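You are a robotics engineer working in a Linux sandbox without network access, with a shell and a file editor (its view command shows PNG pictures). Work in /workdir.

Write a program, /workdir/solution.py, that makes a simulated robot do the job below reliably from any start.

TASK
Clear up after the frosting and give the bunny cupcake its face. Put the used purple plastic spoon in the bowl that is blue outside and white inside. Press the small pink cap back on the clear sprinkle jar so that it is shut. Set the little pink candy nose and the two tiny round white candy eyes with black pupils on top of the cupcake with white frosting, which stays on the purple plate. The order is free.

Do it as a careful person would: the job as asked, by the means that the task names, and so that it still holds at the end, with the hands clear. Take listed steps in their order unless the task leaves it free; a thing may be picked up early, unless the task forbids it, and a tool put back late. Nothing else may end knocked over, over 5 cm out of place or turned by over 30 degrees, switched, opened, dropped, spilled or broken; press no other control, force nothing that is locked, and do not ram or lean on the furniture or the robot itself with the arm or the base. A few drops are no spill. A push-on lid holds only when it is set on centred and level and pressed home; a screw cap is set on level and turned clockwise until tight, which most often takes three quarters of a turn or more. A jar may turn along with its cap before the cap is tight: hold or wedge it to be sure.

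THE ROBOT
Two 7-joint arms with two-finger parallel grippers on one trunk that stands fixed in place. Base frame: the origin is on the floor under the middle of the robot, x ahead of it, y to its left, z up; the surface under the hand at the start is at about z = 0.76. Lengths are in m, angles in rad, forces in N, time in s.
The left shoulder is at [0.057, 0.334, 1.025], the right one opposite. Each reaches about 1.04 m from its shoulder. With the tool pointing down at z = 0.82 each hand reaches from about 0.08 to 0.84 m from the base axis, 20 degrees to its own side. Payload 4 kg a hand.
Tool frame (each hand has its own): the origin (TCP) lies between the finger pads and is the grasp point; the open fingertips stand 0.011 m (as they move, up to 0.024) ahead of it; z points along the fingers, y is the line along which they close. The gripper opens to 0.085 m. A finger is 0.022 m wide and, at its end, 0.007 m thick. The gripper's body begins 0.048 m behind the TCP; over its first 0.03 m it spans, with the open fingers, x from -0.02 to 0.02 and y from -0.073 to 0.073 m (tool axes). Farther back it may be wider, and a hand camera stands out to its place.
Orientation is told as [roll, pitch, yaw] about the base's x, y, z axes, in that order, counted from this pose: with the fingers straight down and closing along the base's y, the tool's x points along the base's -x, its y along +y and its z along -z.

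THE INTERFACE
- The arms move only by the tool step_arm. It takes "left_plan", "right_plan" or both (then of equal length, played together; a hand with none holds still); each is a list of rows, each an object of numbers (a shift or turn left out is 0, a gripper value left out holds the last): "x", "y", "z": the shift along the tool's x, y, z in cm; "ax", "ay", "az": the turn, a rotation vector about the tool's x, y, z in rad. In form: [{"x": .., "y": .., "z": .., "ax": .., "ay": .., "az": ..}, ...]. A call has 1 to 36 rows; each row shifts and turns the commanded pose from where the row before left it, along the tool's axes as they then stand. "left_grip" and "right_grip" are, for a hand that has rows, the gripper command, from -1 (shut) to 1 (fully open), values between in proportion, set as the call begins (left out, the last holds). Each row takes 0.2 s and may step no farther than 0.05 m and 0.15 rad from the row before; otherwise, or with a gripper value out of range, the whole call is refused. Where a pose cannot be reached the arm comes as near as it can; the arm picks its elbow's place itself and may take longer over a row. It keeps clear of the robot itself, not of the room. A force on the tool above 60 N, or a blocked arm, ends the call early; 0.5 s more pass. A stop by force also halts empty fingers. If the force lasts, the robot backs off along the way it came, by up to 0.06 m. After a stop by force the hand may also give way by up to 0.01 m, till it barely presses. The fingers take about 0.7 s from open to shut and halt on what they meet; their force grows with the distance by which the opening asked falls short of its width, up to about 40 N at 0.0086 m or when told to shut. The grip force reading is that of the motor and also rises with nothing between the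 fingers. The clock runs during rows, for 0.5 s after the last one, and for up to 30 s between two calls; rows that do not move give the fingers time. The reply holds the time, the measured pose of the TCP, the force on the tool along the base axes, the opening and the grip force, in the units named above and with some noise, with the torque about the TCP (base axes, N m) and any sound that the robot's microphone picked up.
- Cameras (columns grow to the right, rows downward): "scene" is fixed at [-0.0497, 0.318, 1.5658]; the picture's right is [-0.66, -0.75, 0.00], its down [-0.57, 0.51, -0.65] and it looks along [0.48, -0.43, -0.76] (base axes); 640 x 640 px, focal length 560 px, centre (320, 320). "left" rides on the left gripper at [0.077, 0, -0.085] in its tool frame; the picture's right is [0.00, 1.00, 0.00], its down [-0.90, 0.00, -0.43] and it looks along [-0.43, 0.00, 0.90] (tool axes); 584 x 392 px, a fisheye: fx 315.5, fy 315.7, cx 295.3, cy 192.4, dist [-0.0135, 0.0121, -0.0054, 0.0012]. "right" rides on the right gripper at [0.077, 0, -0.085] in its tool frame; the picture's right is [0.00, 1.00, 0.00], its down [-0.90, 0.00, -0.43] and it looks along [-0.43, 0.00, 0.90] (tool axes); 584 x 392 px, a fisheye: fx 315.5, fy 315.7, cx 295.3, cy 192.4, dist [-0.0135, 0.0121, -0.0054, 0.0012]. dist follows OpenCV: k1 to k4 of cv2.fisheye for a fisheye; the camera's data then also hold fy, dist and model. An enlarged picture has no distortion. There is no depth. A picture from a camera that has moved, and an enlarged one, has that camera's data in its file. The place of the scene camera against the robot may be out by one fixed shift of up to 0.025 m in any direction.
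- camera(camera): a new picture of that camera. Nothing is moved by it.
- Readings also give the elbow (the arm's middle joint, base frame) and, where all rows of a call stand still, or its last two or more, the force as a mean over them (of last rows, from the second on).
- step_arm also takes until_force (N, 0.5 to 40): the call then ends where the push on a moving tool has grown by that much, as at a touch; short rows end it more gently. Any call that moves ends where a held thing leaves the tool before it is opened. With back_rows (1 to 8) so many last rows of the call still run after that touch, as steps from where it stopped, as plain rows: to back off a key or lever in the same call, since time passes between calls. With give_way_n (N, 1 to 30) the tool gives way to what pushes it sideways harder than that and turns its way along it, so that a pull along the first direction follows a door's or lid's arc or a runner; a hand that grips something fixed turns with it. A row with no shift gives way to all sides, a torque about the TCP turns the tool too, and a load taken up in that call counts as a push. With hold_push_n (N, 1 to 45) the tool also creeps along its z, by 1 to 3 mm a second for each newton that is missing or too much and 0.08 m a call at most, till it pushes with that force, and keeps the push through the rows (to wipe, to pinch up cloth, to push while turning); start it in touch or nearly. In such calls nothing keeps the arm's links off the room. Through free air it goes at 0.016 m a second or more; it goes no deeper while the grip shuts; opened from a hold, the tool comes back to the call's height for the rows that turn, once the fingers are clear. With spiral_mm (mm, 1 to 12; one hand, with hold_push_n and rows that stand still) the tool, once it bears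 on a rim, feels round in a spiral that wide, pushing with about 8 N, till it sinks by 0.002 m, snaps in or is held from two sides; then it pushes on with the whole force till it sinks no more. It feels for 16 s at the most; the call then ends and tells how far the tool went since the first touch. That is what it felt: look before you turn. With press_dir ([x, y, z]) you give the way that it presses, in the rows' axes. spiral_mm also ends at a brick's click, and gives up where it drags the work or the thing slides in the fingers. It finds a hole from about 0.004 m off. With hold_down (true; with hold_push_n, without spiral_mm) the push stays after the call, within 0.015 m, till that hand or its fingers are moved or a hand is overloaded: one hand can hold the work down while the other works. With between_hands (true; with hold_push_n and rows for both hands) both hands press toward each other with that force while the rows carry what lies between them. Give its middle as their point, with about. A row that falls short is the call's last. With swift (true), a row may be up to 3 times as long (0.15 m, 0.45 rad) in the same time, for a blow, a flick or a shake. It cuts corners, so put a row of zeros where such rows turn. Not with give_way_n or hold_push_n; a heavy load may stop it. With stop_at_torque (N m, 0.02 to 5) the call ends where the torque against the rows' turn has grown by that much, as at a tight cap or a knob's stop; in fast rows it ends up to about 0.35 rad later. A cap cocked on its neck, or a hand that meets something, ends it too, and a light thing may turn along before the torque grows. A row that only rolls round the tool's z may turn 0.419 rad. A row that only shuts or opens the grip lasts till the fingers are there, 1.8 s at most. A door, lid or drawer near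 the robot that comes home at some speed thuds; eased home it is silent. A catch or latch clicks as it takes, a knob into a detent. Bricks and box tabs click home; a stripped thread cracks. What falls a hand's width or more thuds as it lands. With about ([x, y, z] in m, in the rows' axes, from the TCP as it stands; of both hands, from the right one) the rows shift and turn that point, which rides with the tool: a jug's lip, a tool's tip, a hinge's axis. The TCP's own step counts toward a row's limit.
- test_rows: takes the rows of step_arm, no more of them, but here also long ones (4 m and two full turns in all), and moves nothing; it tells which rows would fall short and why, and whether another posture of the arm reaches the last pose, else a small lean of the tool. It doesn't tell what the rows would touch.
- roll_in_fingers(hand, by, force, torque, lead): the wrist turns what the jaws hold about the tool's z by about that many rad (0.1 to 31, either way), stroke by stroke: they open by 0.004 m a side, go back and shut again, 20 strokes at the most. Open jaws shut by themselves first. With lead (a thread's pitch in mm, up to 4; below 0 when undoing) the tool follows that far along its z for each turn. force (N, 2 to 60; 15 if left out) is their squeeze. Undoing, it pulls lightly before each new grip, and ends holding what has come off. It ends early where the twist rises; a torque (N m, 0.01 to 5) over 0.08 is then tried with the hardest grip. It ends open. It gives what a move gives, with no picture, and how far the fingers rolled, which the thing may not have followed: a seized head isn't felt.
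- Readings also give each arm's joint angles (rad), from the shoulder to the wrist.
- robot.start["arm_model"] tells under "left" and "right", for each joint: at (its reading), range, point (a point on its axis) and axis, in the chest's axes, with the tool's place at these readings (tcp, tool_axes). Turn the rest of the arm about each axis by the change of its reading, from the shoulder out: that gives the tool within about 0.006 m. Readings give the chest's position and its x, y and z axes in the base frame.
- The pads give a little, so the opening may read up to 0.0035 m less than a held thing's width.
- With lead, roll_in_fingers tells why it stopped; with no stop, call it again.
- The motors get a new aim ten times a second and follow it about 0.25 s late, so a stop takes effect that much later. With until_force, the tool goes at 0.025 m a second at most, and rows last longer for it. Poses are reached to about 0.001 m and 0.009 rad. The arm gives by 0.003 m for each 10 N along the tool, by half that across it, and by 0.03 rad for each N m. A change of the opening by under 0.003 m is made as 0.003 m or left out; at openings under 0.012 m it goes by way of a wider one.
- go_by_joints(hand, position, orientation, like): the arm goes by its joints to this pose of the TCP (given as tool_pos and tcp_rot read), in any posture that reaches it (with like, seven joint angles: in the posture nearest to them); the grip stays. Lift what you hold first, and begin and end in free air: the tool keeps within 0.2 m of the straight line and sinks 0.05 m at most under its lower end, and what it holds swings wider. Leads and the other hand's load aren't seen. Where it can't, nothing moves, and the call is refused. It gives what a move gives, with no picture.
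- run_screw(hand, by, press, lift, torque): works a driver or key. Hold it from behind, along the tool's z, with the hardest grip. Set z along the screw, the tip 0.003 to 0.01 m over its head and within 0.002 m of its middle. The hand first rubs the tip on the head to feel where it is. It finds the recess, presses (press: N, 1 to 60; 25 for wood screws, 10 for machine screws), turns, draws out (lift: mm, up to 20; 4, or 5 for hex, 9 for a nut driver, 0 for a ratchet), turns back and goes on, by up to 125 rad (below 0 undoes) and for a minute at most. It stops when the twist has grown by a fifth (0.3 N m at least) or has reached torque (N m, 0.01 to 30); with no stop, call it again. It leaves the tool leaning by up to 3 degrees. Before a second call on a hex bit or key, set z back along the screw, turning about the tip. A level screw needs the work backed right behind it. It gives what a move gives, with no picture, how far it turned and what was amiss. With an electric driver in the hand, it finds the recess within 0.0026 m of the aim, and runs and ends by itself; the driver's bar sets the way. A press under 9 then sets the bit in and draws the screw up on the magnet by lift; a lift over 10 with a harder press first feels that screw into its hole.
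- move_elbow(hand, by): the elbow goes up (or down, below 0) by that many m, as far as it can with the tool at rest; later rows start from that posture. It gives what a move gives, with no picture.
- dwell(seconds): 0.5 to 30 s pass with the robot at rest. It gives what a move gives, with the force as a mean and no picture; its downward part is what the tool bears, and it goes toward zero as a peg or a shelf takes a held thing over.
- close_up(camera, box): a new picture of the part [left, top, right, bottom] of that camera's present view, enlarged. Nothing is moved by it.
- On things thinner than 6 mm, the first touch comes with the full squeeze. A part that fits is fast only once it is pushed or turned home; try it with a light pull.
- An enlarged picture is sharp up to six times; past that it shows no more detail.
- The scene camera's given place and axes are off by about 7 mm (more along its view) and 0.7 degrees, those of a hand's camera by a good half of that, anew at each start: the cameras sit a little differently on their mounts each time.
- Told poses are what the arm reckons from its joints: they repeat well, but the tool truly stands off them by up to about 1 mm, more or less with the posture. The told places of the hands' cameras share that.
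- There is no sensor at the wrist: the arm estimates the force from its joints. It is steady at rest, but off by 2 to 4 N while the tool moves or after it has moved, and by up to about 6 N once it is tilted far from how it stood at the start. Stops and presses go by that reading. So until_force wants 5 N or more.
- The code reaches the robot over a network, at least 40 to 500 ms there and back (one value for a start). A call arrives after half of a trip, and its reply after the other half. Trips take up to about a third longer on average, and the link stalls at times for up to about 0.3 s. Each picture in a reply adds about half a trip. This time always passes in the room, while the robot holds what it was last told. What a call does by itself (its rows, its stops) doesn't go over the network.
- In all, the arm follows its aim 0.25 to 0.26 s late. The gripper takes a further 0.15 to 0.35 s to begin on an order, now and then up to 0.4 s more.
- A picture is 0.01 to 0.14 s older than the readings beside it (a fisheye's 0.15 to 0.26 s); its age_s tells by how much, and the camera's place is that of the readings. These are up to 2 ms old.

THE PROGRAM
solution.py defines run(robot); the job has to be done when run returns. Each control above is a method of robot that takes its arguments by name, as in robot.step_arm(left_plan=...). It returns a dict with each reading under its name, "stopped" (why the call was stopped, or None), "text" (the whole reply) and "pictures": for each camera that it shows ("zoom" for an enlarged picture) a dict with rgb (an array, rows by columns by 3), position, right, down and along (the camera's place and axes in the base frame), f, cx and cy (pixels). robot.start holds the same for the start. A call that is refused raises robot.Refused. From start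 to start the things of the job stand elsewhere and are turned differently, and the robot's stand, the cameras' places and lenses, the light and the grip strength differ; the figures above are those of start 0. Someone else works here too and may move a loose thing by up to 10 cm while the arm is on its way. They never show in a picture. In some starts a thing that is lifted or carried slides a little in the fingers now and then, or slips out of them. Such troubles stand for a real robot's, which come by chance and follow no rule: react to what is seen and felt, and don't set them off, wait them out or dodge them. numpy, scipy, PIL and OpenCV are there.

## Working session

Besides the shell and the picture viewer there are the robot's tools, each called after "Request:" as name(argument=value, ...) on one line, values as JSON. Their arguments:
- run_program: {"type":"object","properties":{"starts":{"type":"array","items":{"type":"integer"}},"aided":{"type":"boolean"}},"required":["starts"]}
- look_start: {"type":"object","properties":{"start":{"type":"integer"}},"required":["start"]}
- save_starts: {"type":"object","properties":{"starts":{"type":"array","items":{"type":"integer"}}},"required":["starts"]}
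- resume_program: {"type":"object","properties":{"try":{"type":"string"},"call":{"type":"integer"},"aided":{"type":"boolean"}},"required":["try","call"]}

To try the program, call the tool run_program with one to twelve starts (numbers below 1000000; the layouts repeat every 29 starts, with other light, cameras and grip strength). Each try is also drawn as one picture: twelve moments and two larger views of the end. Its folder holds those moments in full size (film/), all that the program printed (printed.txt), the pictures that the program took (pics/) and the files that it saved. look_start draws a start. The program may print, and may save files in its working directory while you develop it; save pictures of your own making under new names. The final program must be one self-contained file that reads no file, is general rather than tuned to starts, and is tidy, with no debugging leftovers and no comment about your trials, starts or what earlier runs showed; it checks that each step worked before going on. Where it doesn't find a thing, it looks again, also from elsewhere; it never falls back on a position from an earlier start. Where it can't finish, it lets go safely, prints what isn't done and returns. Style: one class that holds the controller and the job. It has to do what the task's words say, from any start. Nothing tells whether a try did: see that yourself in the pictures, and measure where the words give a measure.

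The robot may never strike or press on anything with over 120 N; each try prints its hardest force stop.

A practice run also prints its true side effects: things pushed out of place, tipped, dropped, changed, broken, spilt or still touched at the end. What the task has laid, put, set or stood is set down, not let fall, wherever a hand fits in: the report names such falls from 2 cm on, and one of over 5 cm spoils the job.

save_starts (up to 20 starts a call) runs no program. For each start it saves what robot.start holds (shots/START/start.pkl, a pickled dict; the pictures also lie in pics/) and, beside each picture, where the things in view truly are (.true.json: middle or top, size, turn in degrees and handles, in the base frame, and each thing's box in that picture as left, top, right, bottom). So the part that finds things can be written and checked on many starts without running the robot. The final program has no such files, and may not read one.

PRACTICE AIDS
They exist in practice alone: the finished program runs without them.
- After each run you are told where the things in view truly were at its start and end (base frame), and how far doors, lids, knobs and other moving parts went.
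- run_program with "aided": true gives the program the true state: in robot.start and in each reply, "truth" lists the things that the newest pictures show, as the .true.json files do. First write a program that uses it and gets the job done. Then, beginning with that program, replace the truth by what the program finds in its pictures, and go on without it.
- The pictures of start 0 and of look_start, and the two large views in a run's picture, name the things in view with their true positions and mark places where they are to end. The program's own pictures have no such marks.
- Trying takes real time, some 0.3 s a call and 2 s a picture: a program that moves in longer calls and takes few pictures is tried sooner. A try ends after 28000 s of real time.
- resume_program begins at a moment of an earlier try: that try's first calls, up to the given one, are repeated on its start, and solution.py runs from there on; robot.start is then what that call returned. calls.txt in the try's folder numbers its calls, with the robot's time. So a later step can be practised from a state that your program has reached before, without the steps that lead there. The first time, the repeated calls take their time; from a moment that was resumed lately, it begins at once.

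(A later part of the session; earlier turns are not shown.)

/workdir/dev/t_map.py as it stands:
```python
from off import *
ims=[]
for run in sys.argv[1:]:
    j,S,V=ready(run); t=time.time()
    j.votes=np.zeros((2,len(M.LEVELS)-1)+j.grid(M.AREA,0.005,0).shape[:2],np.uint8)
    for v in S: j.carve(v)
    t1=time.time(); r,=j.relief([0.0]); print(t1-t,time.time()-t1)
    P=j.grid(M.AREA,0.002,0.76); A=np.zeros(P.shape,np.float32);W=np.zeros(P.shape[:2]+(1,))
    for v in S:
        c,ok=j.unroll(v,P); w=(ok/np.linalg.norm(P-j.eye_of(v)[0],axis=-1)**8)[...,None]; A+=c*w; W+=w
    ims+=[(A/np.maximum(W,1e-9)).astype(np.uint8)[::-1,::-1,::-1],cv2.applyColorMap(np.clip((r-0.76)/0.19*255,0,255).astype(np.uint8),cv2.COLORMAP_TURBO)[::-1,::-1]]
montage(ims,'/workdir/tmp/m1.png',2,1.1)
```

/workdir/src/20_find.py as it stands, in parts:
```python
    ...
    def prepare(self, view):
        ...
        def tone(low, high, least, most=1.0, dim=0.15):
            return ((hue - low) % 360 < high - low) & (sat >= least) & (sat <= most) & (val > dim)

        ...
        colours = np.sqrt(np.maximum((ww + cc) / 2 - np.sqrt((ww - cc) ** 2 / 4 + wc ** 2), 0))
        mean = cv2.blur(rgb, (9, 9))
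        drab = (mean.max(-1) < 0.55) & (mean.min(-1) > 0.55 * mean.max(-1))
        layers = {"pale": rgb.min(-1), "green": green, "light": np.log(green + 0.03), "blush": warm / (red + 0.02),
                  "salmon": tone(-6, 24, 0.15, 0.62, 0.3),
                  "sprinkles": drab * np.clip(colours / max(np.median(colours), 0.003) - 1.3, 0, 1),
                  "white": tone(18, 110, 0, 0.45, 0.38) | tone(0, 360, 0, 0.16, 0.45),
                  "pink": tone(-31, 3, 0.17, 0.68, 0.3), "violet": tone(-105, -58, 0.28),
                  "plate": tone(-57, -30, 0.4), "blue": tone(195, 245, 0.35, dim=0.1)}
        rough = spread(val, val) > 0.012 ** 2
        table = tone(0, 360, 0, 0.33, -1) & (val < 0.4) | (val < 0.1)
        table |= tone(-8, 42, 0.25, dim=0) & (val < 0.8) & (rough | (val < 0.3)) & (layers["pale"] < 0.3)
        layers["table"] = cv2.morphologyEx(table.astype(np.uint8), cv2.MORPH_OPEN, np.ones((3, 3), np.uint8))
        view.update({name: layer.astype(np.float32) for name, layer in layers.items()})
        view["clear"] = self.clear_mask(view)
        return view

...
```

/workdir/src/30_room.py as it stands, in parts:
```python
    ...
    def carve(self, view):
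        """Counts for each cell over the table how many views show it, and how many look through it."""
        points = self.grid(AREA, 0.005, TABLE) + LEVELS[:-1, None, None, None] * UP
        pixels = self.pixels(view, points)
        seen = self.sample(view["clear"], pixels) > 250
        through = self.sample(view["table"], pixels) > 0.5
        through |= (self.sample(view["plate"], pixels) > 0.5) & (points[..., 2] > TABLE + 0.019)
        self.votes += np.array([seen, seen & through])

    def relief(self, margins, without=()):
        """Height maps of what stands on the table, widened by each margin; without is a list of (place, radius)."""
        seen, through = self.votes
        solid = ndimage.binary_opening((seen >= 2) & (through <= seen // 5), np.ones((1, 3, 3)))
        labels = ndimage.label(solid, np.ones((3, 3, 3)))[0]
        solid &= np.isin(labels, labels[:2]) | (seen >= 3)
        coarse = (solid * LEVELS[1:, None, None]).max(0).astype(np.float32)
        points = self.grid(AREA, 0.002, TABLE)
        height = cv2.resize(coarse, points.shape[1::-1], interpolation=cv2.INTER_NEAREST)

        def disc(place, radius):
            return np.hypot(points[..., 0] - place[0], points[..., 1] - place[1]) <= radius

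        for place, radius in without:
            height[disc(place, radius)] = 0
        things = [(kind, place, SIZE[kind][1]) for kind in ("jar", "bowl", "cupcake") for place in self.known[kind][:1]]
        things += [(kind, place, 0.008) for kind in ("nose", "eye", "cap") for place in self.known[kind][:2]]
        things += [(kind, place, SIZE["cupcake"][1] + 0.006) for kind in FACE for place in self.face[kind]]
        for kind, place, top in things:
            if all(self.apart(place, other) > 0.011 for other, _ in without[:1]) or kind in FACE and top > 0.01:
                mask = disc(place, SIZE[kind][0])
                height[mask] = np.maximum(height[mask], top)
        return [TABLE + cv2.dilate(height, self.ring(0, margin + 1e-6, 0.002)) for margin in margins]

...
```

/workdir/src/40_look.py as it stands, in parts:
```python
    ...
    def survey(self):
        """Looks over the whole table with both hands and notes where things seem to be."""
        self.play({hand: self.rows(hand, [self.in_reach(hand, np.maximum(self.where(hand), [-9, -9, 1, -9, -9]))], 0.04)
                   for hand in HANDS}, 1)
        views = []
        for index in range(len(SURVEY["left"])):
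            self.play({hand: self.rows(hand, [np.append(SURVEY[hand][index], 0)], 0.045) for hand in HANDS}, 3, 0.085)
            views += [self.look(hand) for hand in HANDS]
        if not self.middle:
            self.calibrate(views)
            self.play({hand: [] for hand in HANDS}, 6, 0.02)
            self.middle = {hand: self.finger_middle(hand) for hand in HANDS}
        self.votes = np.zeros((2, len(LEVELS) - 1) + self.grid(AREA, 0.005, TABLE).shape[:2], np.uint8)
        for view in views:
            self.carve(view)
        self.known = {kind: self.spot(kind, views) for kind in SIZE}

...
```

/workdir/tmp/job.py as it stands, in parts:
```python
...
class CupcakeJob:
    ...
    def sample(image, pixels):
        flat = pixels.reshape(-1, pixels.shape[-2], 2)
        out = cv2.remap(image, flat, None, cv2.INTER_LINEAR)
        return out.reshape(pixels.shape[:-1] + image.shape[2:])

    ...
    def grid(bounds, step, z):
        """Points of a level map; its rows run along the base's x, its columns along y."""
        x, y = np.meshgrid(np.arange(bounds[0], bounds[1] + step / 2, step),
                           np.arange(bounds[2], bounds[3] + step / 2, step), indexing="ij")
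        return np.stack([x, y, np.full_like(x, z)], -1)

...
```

View /workdir/tmp/m1.png

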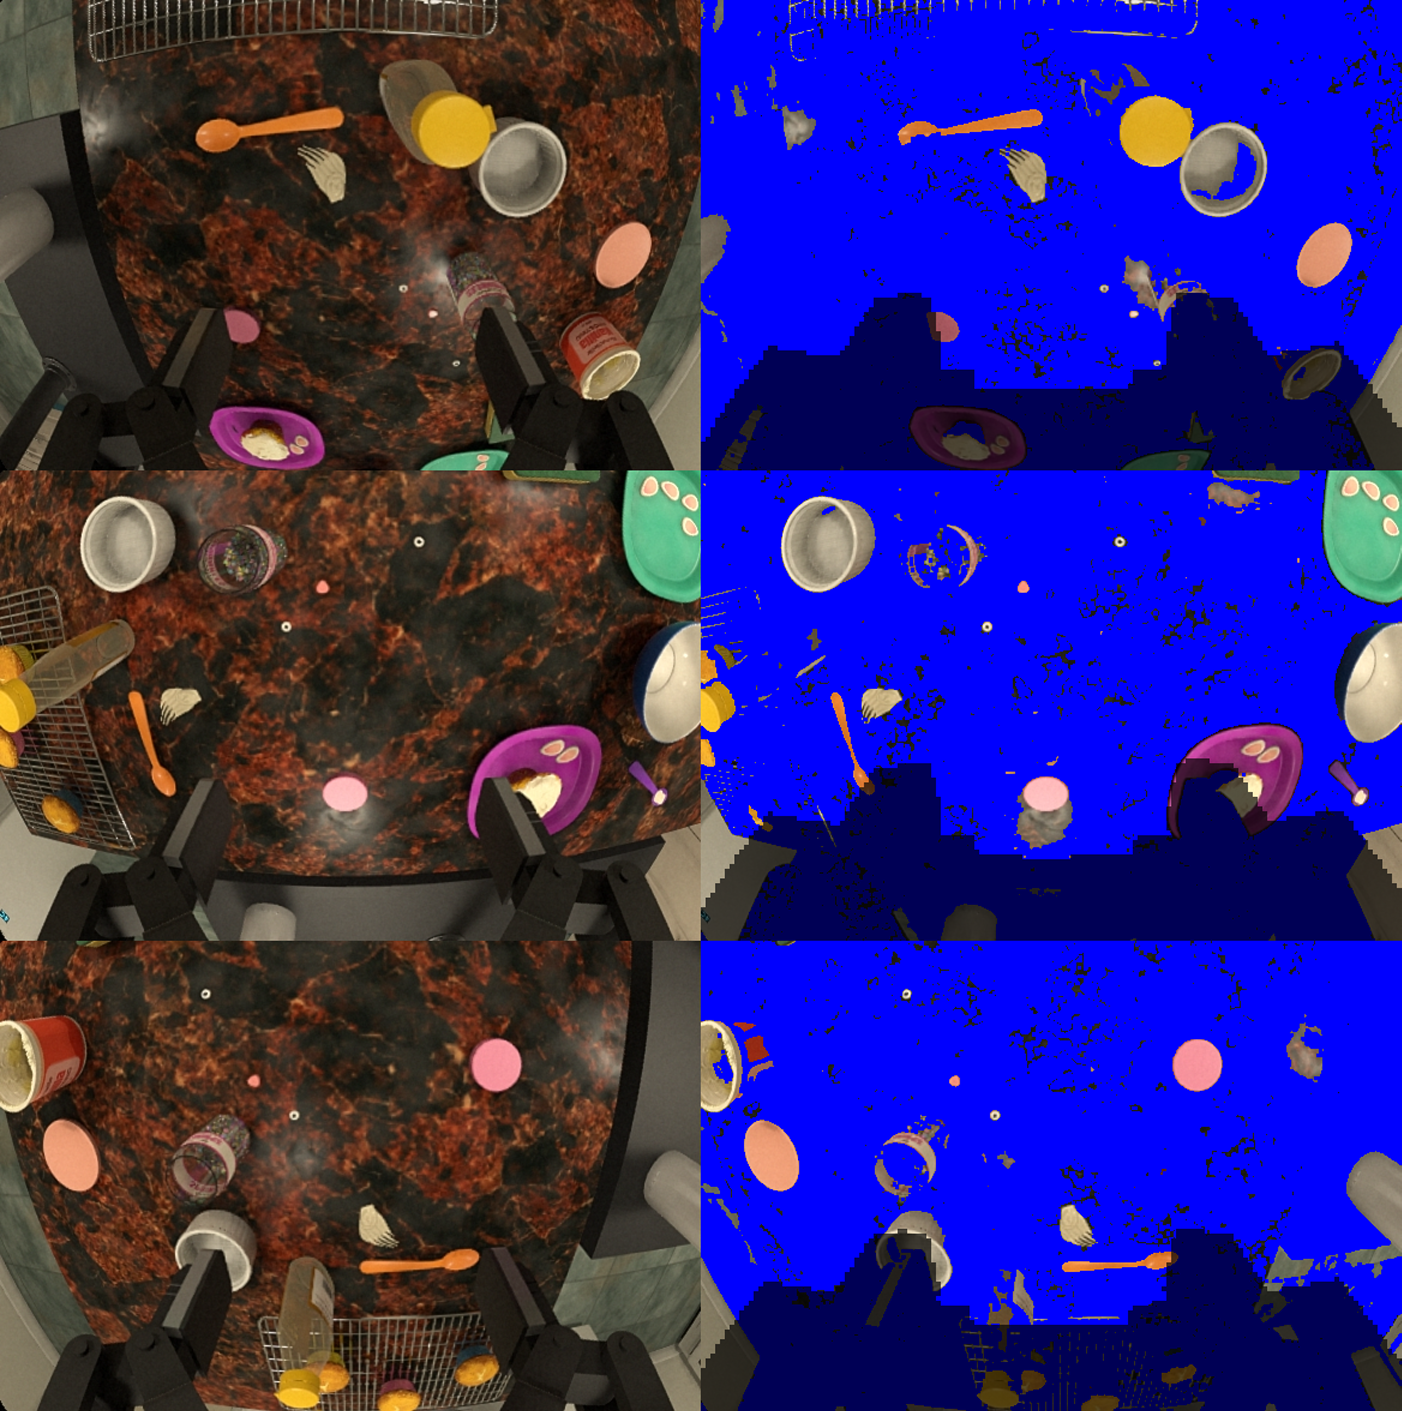

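```bash
cd /workdir; python3 - <<'E'
import re
p='src/30_room.py'; s=open(p).read()
s=s.replace('''        """Counts for each cell over the table how many views show it, and how many look through it."""''','''        """Counts for each cell over the table how many views show it and look through it, and sums their colours."""''')
s=s.replace('''        through |= (self.sample(view["plate"], pixels) > 0.5) & (points[..., 2] > TABLE + 0.019)
        self.votes += np.array([seen, seen & through])
''','''        through |= (self.sample(view["plate"] + view["mint"], pixels) > 0.5) & (points[..., 2] > TABLE + 0.019)
        blush, pale = (self.sample(view[layer], pixels) for layer in ("blush", "pale"))
        self.votes += seen * np.array([seen, through, blush, pale, blush ** 2 + pale ** 2])
''')
s=s.replace('''        seen, through = self.votes
        solid = ndimage.binary_opening((seen >= 2) & (through <= seen // 5), np.ones((1, 3, 3)))
        labels = ndimage.label(solid, np.ones((3, 3, 3)))[0]
        solid &= np.isin(labels, labels[:2]) | (seen >= 3)
''','''        seen, through, blush, pale, squares = self.votes
        solid = (seen >= 2) & (through <= seen // 5)
        agreed = squares * seen - blush ** 2 - pale ** 2 < (0.08 * seen) ** 2
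        solid = ndimage.binary_opening(solid & (agreed | (LEVELS[:-1, None, None] < 0.05)), np.ones((1, 3, 3)))
''')
open(p,'w').write(s)
p='src/20_find.py'; s=open(p).read()
s=s.replace('''"plate": tone(-57, -30, 0.4), "blue"''','''"plate": tone(-57, -30, 0.4), "mint": tone(135, 180, 0.35, dim=0.3), "blue"''')
open(p,'w').write(s)
p='src/40_look.py'; s=open(p).read()
s=s.replace("np.zeros((2, len(LEVELS) - 1) + self.grid(AREA, 0.005, TABLE).shape[:2], np.uint8)","np.zeros((5, len(LEVELS) - 1) + self.grid(AREA, 0.005, TABLE).shape[:2], np.float32)")
open(p,'w').write(s)
p='dev/t_map.py'; s=open(p).read()
s=s.replace("np.zeros((2,len","np.zeros((5,len").replace("shape[:2],np.uint8)","shape[:2],np.float32)").replace("2,1.1)","4,0.66)")
open(p,'w').write(s)
E
cd dev; python3 t_map.py 005_start3 011_start31 011_start42 011_start44 011_start4 011_start7 011_start34 011_start35
```

```text
0.3724524974822998 0.014660835266113281
0.343639612197876 0.01558995246887207
0.3135058879852295 0.015360116958618164
0.33753013610839844 0.016599178314208984
0.34056854248046875 0.016269445419311523
0.29424619674682617 0.014846324920654297
0.2746293544769287 0.015362024307250977
0.29614806175231934 0.014834165573120117
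```

View /workdir/tmp/m1.png

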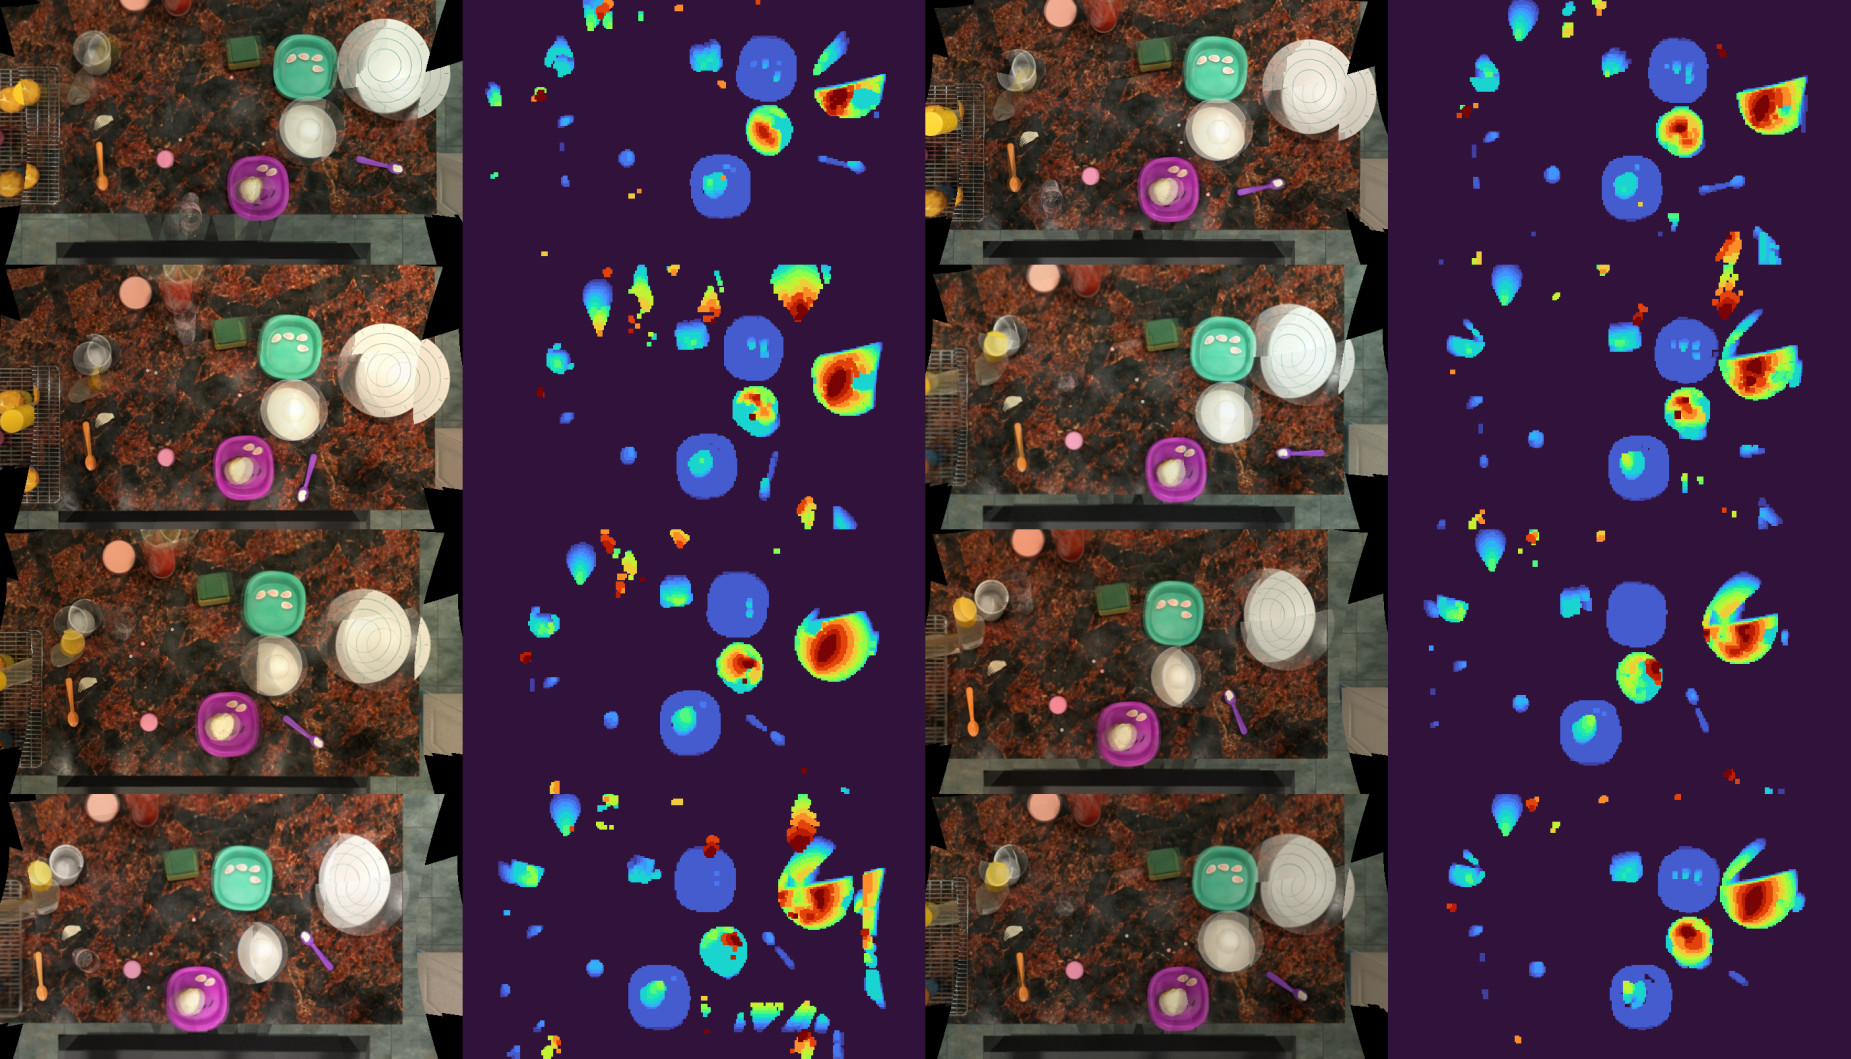

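```bash
cd /workdir; for r in 010_start1 010_start10 010_start37 010_start8; do echo == $r; cut -c1-210 runs/$r/log.txt | grep -E "grip|TRUTH|TRY|RES" | sed -e 's/ p \[.*\] w / w /' | head -24; done; sed -n '/^def run/,$p' runs/010_start1/solution.py
```

```text
== 010_start1
9 grip 0.0075 left t 14.8 w 0.0082 g 0.4 [] 
13 grip 0.0180 left t 19.2 w 0.0179 g 0.1 [] 
RESULT [0.001, 0.0075, 0.7842, 0.0082, 0.4, False, 0.0082, 0.1, False, 0.0082, 0.0, False, [0.641, 0.045, 0.762], 0, -0.0288]
18 grip 0.0069 left t 25.6 w 0.0062 g 0.0 [] 
22 grip 0.0180 left t 30.1 w 0.0183 g 0.2 [] 
RESULT [0, 0.0069, 0.7877, 0.0062, 0.0, False, 0.0062, 0.0, False, 0.0062, 0.1, False, [0.64, 0.048, 0.762], 0, -0.0299]
27 grip 0.0066 left t 36.0 w 0.007 g 0.1 ['stopped in row 1 (left hand): the held thing left the tool; the commanded pose is now the measured
31 grip 0.0180 left t 40.5 w 0.0183 g 0.0 [] 
RESULT [0, 0.0066, 0.7884, 0.007, 0.1, True, 0.007, 0.0, False, 0.007, 0.1, False, [0.643, 0.043, 0.762], 0, -0.0341]
37 grip 0.0069 left t 47.3 w 0.0082 g 18.1 [] 
41 grip 0.0180 left t 51.6 w 0.0179 g 0.0 [] 
RESULT [0.001, 0.0069, 0.7842, 0.0082, 18.1, False, 0.0055, 0.4, True, 0.0059, 0.1, False, [0.643, 0.042, 0.762], 0, -0.0331]
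47 grip 0.0072 left t 59.0 w 0.0023 g 0.1 [] 
51 grip 0.0180 left t 63.7 w 0.0183 g 0.0 [] 
RESULT [0.001, 0.0072, 0.7875, 0.0023, 0.1, False, 0.0062, 0.1, False, 0.0062, 0.2, False, [0.642, 0.044, 0.762], 0, -0.0333]
56 grip 0.0072 left t 69.3 w 0.0082 g 2.6 [] 
61 grip 0.0180 left t 74.8 w 0.0179 g 0.1 [] 
RESULT [0, 0.0072, 0.7844, 0.0082, 2.6, False, 0.0082, 2.0, False, 0.0082, 2.3, False, [0.641, 0.044, 0.77], 0, -0.0217]
66 grip 0.0075 left t 80.7 w 0.0082 g 0.8 [] 
71 grip 0.0180 left t 86.2 w 0.0179 g 0.0 [] 
RESULT [0, 0.0075, 0.7843, 0.0082, 0.8, False, 0.0082, 1.1, False, 0.0082, 0.8, False, [0.641, 0.045, 0.77], 0, -0.022]
77 grip 0.0066 left t 93.3 w 0.0055 g 0.0 ['stopped in row 2 (left hand): the held thing left the tool; the commanded pose is now the measure
81 grip 0.0180 left t 97.8 w 0.0175 g 0.0 [] 
RESULT [0.001, 0.0066, 0.7882, 0.0055, 0.0, True, 0.0055, 0.0, False, 0.0055, 0.2, False, [0.642, 0.04, 0.762], 0, -0.0334]
== 010_start10
9 grip 0.0066 left t 14.0 w 0.0072 g 0.0 [] 
13 grip 0.0180 left t 18.2 w 0.018 g 0.2 [] 
RESULT [0.001, 0.0066, 0.7873, 0.0072, 0.0, False, 0.0068, 0.0, False, 0.0068, 0.0, False, [0.532, 0.092, 0.762], 0, -0.0295]
19 grip 0.0072 left t 23.9 w 0.0085 g 0.9 [] 
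24 grip 0.0180 left t 29.1 w 0.018 g 0.0 [] 
RESULT [0.001, 0.0072, 0.7843, 0.0085, 0.9, False, 0.0085, 1.8, False, 0.0085, 1.2, False, [0.531, 0.092, 0.769], 1, -0.0228]
29 grip 0.0069 left t 33.9 w 0.0079 g 5.2 [] 
34 grip 0.0180 left t 39.0 w 0.0176 g 0.1 [] 
RESULT [0, 0.0069, 0.7845, 0.0079, 5.2, False, 0.0079, 5.4, False, 0.0079, 5.1, False, [0.531, 0.092, 0.77], 0, -0.0224]
39 grip 0.0072 left t 44.1 w 0.0079 g 1.4 [] 
44 grip 0.0180 left t 49.2 w 0.018 g 0.2 [] 
RESULT [0, 0.0072, 0.7847, 0.0079, 1.4, False, 0.0079, 2.3, False, 0.0079, 1.8, False, [0.53, 0.093, 0.77], 1, -0.0223]
50 grip 0.0075 left t 55.0 w 0.0079 g 0.9 [] 
55 grip 0.0180 left t 60.0 w 0.018 g 0.0 [] 
RESULT [0.001, 0.0075, 0.7844, 0.0079, 0.9, False, 0.0079, 1.5, False, 0.0079, 1.1, False, [0.53, 0.094, 0.77], 0, -0.0219]
60 grip 0.0075 left t 65.2 w 0.0079 g 0.1 [] 
64 grip 0.0180 left t 69.4 w 0.018 g 0.0 [] 
RESULT [0, 0.0075, 0.7844, 0.0079, 0.1, False, 0.0079, 0.0, False, 0.0079, 0.1, False, [0.529, 0.094, 0.762], 0, -0.0307]
69 grip 0.0066 left t 75.0 w 0.0059 g 0.0 ['stopped in row 2 (left hand): the held thing left the tool; the commanded pose is now the mea
73 grip 0.0180 left t 79.2 w 0.018 g 0.1 [] 
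RESULT [0, 0.0066, 0.7885, 0.0059, 0.0, True, 0.0059, 0.1, False, 0.0059, 0.0, False, [0.53, 0.091, 0.762], 0, -0.0343]
79 grip 0.0069 left t 85.2 w 0.0079 g 5.8 [] 
84 grip 0.0180 left t 90.4 w 0.0176 g 0.0 [] 
RESULT [0.001, 0.0069, 0.7845, 0.0079, 5.8, False, 0.0079, 6.0, False, 0.0079, 5.6, False, [0.53, 0.091, 0.769], 0, -0.0225]
== 010_start37
9 grip 0.0066 left t 14.4 w 0.0063 g 0.4 [] 
13 grip 0.0180 left t 19.0 w 0.0185 g 0.0 [] 
RESULT [0.001, 0.0066, 0.7861, 0.0063, 0.4, False, 0.0063, 0.1, False, 0.0063, 0.1, False, [0.677, 0.132, 0.762], 0, -0.0287]
19 grip 0.0072 left t 25.6 w 0.008 g 4.3 [] 
24 grip 0.0180 left t 31.3 w 0.0175 g 0.0 [] 
RESULT [0.001, 0.0072, 0.7841, 0.008, 4.3, False, 0.008, 4.4, False, 0.008, 4.4, False, [0.677, 0.132, 0.769], 0, -0.0217]
30 grip 0.0075 left t 37.9 w 0.008 g 2.5 [] 
35 grip 0.0180 left t 43.4 w 0.0175 g 0.1 [] 
RESULT [0.001, 0.0075, 0.7839, 0.008, 2.5, False, 0.008, 3.0, False, 0.008, 2.9, False, [0.677, 0.134, 0.769], 0, -0.0222]
40 grip 0.0075 left t 49.3 w 0.008 g 0.2 [] 
45 grip 0.0180 left t 55.0 w 0.0178 g 0.1 [] 
RESULT [0, 0.0075, 0.7841, 0.008, 0.2, False, 0.008, 1.9, False, 0.008, 2.1, False, [0.677, 0.134, 0.77], 0, -0.022]
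50 grip 0.0069 left t 60.4 w 0.0056 g 0.0 [] 
54 grip 0.0180 left t 65.0 w 0.0178 g 0.1 [] 
RESULT [0, 0.0069, 0.7859, 0.0056, 0.0, False, 0.0059, 0.0, False, 0.0059, 0.0, False, [0.677, 0.133, 0.762], 0, -0.0298]
60 grip 0.0069 left t 72.2 w 0.0084 g 30.5 [] 
64 grip 0.0180 left t 76.8 w 0.0185 g 0.2 [] 
RESULT [0.001, 0.0069, 0.7839, 0.0084, 30.5, False, 0.0084, 30.6, False, 0.0073, 0.2, True, [0.682, 0.17, 0.762], 0, -0.0658]
69 grip 0.0066 left t 83.0 w 0.0073 g 0.0 [] 
73 grip 0.0180 left t 87.7 w 0.0185 g 0.1 [] 
RESULT [0, 0.0066, 0.7867, 0.0073, 0.0, False, 0.0073, 0.0, False, 0.0073, 0.0, False, [0.682, 0.168, 0.762], 0, -0.0302]
78 grip 0.0072 left t 94.1 w 0.008 g 5.4 [] 
83 grip 0.0180 left t 99.9 w 0.0175 g 0.0 [] 
RESULT [0, 0.0072, 0.7841, 0.008, 5.4, False, 0.008, 4.9, False, 0.008, 4.6, False, [0.682, 0.168, 0.77], 0, -0.0222]
== 010_start8
9 grip 0.0075 left t 12.9 w 0.0084 g 3.4 [] 
14 grip 0.0180 left t 17.9 w 0.018 g 0.0 [] 
RESULT [0.001, 0.0075, 0.7843, 0.0084, 3.4, False, 0.0084, 3.9, False, 0.0084, 3.1, False, [0.487, 0.199, 0.769], 0, -0.0224]
20 grip 0.0066 left t 23.2 w 0.0065 g 0.4 [] 
24 grip 0.0180 left t 27.6 w 0.018 g 0.0 [] 
RESULT [0.001, 0.0066, 0.786, 0.0065, 0.4, False, 0.0059, 0.1, False, 0.0059, 0.0, False, [0.486, 0.2, 0.762], 0, -0.0305]
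30 grip 0.0069 left t 34.3 w 0.0109 g 0.0 [] 
34 grip 0.0180 left t 38.3 w 0.0177 g 0.0 [] 
RESULT [0.001, 0.0069, 0.7843, 0.0109, 0.0, False, 0.0068, 0.1, False, 0.0068, 0.0, False, [0.488, 0.201, 0.762], 0, -0.0296]
39 grip 0.0075 left t 43.3 w 0.0081 g 0.3 [] 
44 grip 0.0180 left t 48.3 w 0.018 g 0.0 [] 
RESULT [0, 0.0075, 0.7843, 0.0081, 0.3, False, 0.0081, 1.3, False, 0.0081, 1.4, False, [0.487, 0.201, 0.77], 0, -0.0224]
50 grip 0.0072 left t 54.0 w 0.0071 g 15.2 [] 
54 grip 0.0180 left t 58.1 w 0.018 g 0.0 [] 
RESULT [0.001, 0.0072, 0.7849, 0.0071, 15.2, False, 0.0081, 0.1, True, 0.0081, 0.0, False, [0.489, 0.201, 0.762], 0, -0.0292]
59 grip 0.0066 left t 63.2 w 0.0065 g 0.3 ['stopped in row 2 (left hand): the held thing left the tool; the commanded pose is now the mea
63 grip 0.0180 left t 67.3 w 0.0183 g 0.2 [] 
RESULT [0, 0.0066, 0.7883, 0.0065, 0.3, True, 0.0065, 0.0, False, 0.0065, 0.1, False, [0.489, 0.195, 0.762], 0, -0.0339]
68 grip 0.0072 left t 72.3 w 0.0081 g 3.6 [] 
73 grip 0.0180 left t 77.3 w 0.0177 g 0.1 [] 
RESULT [0, 0.0072, 0.7843, 0.0081, 3.6, False, 0.0081, 3.2, False, 0.0081, 3.3, False, [0.489, 0.195, 0.77], 0, -0.0226]
78 grip 0.0069 left t 83.2 w 0.0059 g 0.0 [] 
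82 grip 0.0180 left t 87.3 w 0.018 g 0.0 [] 
RESULT [0, 0.0069, 0.7874, 0.0059, 0.0, False, 0.0059, 0.0, False, 0.0059, 0.0, False, [0.487, 0.199, 0.762], 0, -0.03]
def run(robot):
    s=P(robot); q=np.pi/2; h='left'; Y=2*q
    s.multi({'left':((0.62,0.14,1.0),2*q,0),'right':((0.45,-0.4,1.03),2*q,0)})
    s.look(h); eyes=[np.array(t['centre']) for t in things(s,'candy eye')]
    eyes.sort(key=lambda c:np.hypot(c[0]-0.06,c[1]-0.33))
    rng=np.random.default_rng(int(robot.start['pictures']['scene']['f']*10))
    tests=[(a,w) for w in (0.0075,0.0072,0.0069,0.0066) for a in (0,0.001)]; rng.shuffle(tests)
    c=eyes.pop(0); s.move(h,(c[0],c[1],0.95),Y,grip=0.018)
    for amt,w in tests:
        s.log('=====',amt,w)
        s.move(h,(c[0],c[1],0.80),Y)
        s.look(h); t=near(s,'candy eye',c); c=np.array(t['centre'])
        if t['tilt']>30:
            if not eyes: break
            s.move(h,(c[0],c[1],0.93),Y); c=eyes.pop(0); s.move(h,(c[0],c[1],0.93),Y); s.move(h,(c[0],c[1],0.80),Y)
        s.move(h,(c[0],c[1],0.788),Y)
        down(s,h,0.775)
        if amt: up(s,h,-amt,tag='press')
        r=s.grip(h,w,2); o=[amt,w,r['left_tool_pos'][2],r['left_width'],r['left_grasp_force'],bool(r['stopped'])]
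        r=up(s,h,0.008,step=0.004); o+=[r['left_width'],r['left_grasp_force'],bool(r['stopped'])]
        r=s.rec('shake',robot.step_arm(left_plan=[{'z':-3},{'z':3},{'z':-3,'az':0.14},{'z':3,'az':-0.14},{'z':-3,'y':1},{'z':3,'y':-1}]),h); o+=[r['left_width'],r['left_grasp_force'],bool(r['stopped'])]
        s.look(h,'up',box=[245,200,345,300]); t=near(s,'candy eye',c); o+=[t['centre'],t['tilt'],float(np.round(t['centre'][2]-r['left_tool_pos'][2],4))]
        if t['centre'][2]>0.765: s.move(h,(c[0],c[1],0.7855),Y,step=0.005)
        s.grip(h,0.018,1); s.log('RESULT',o)
    s.save()
```

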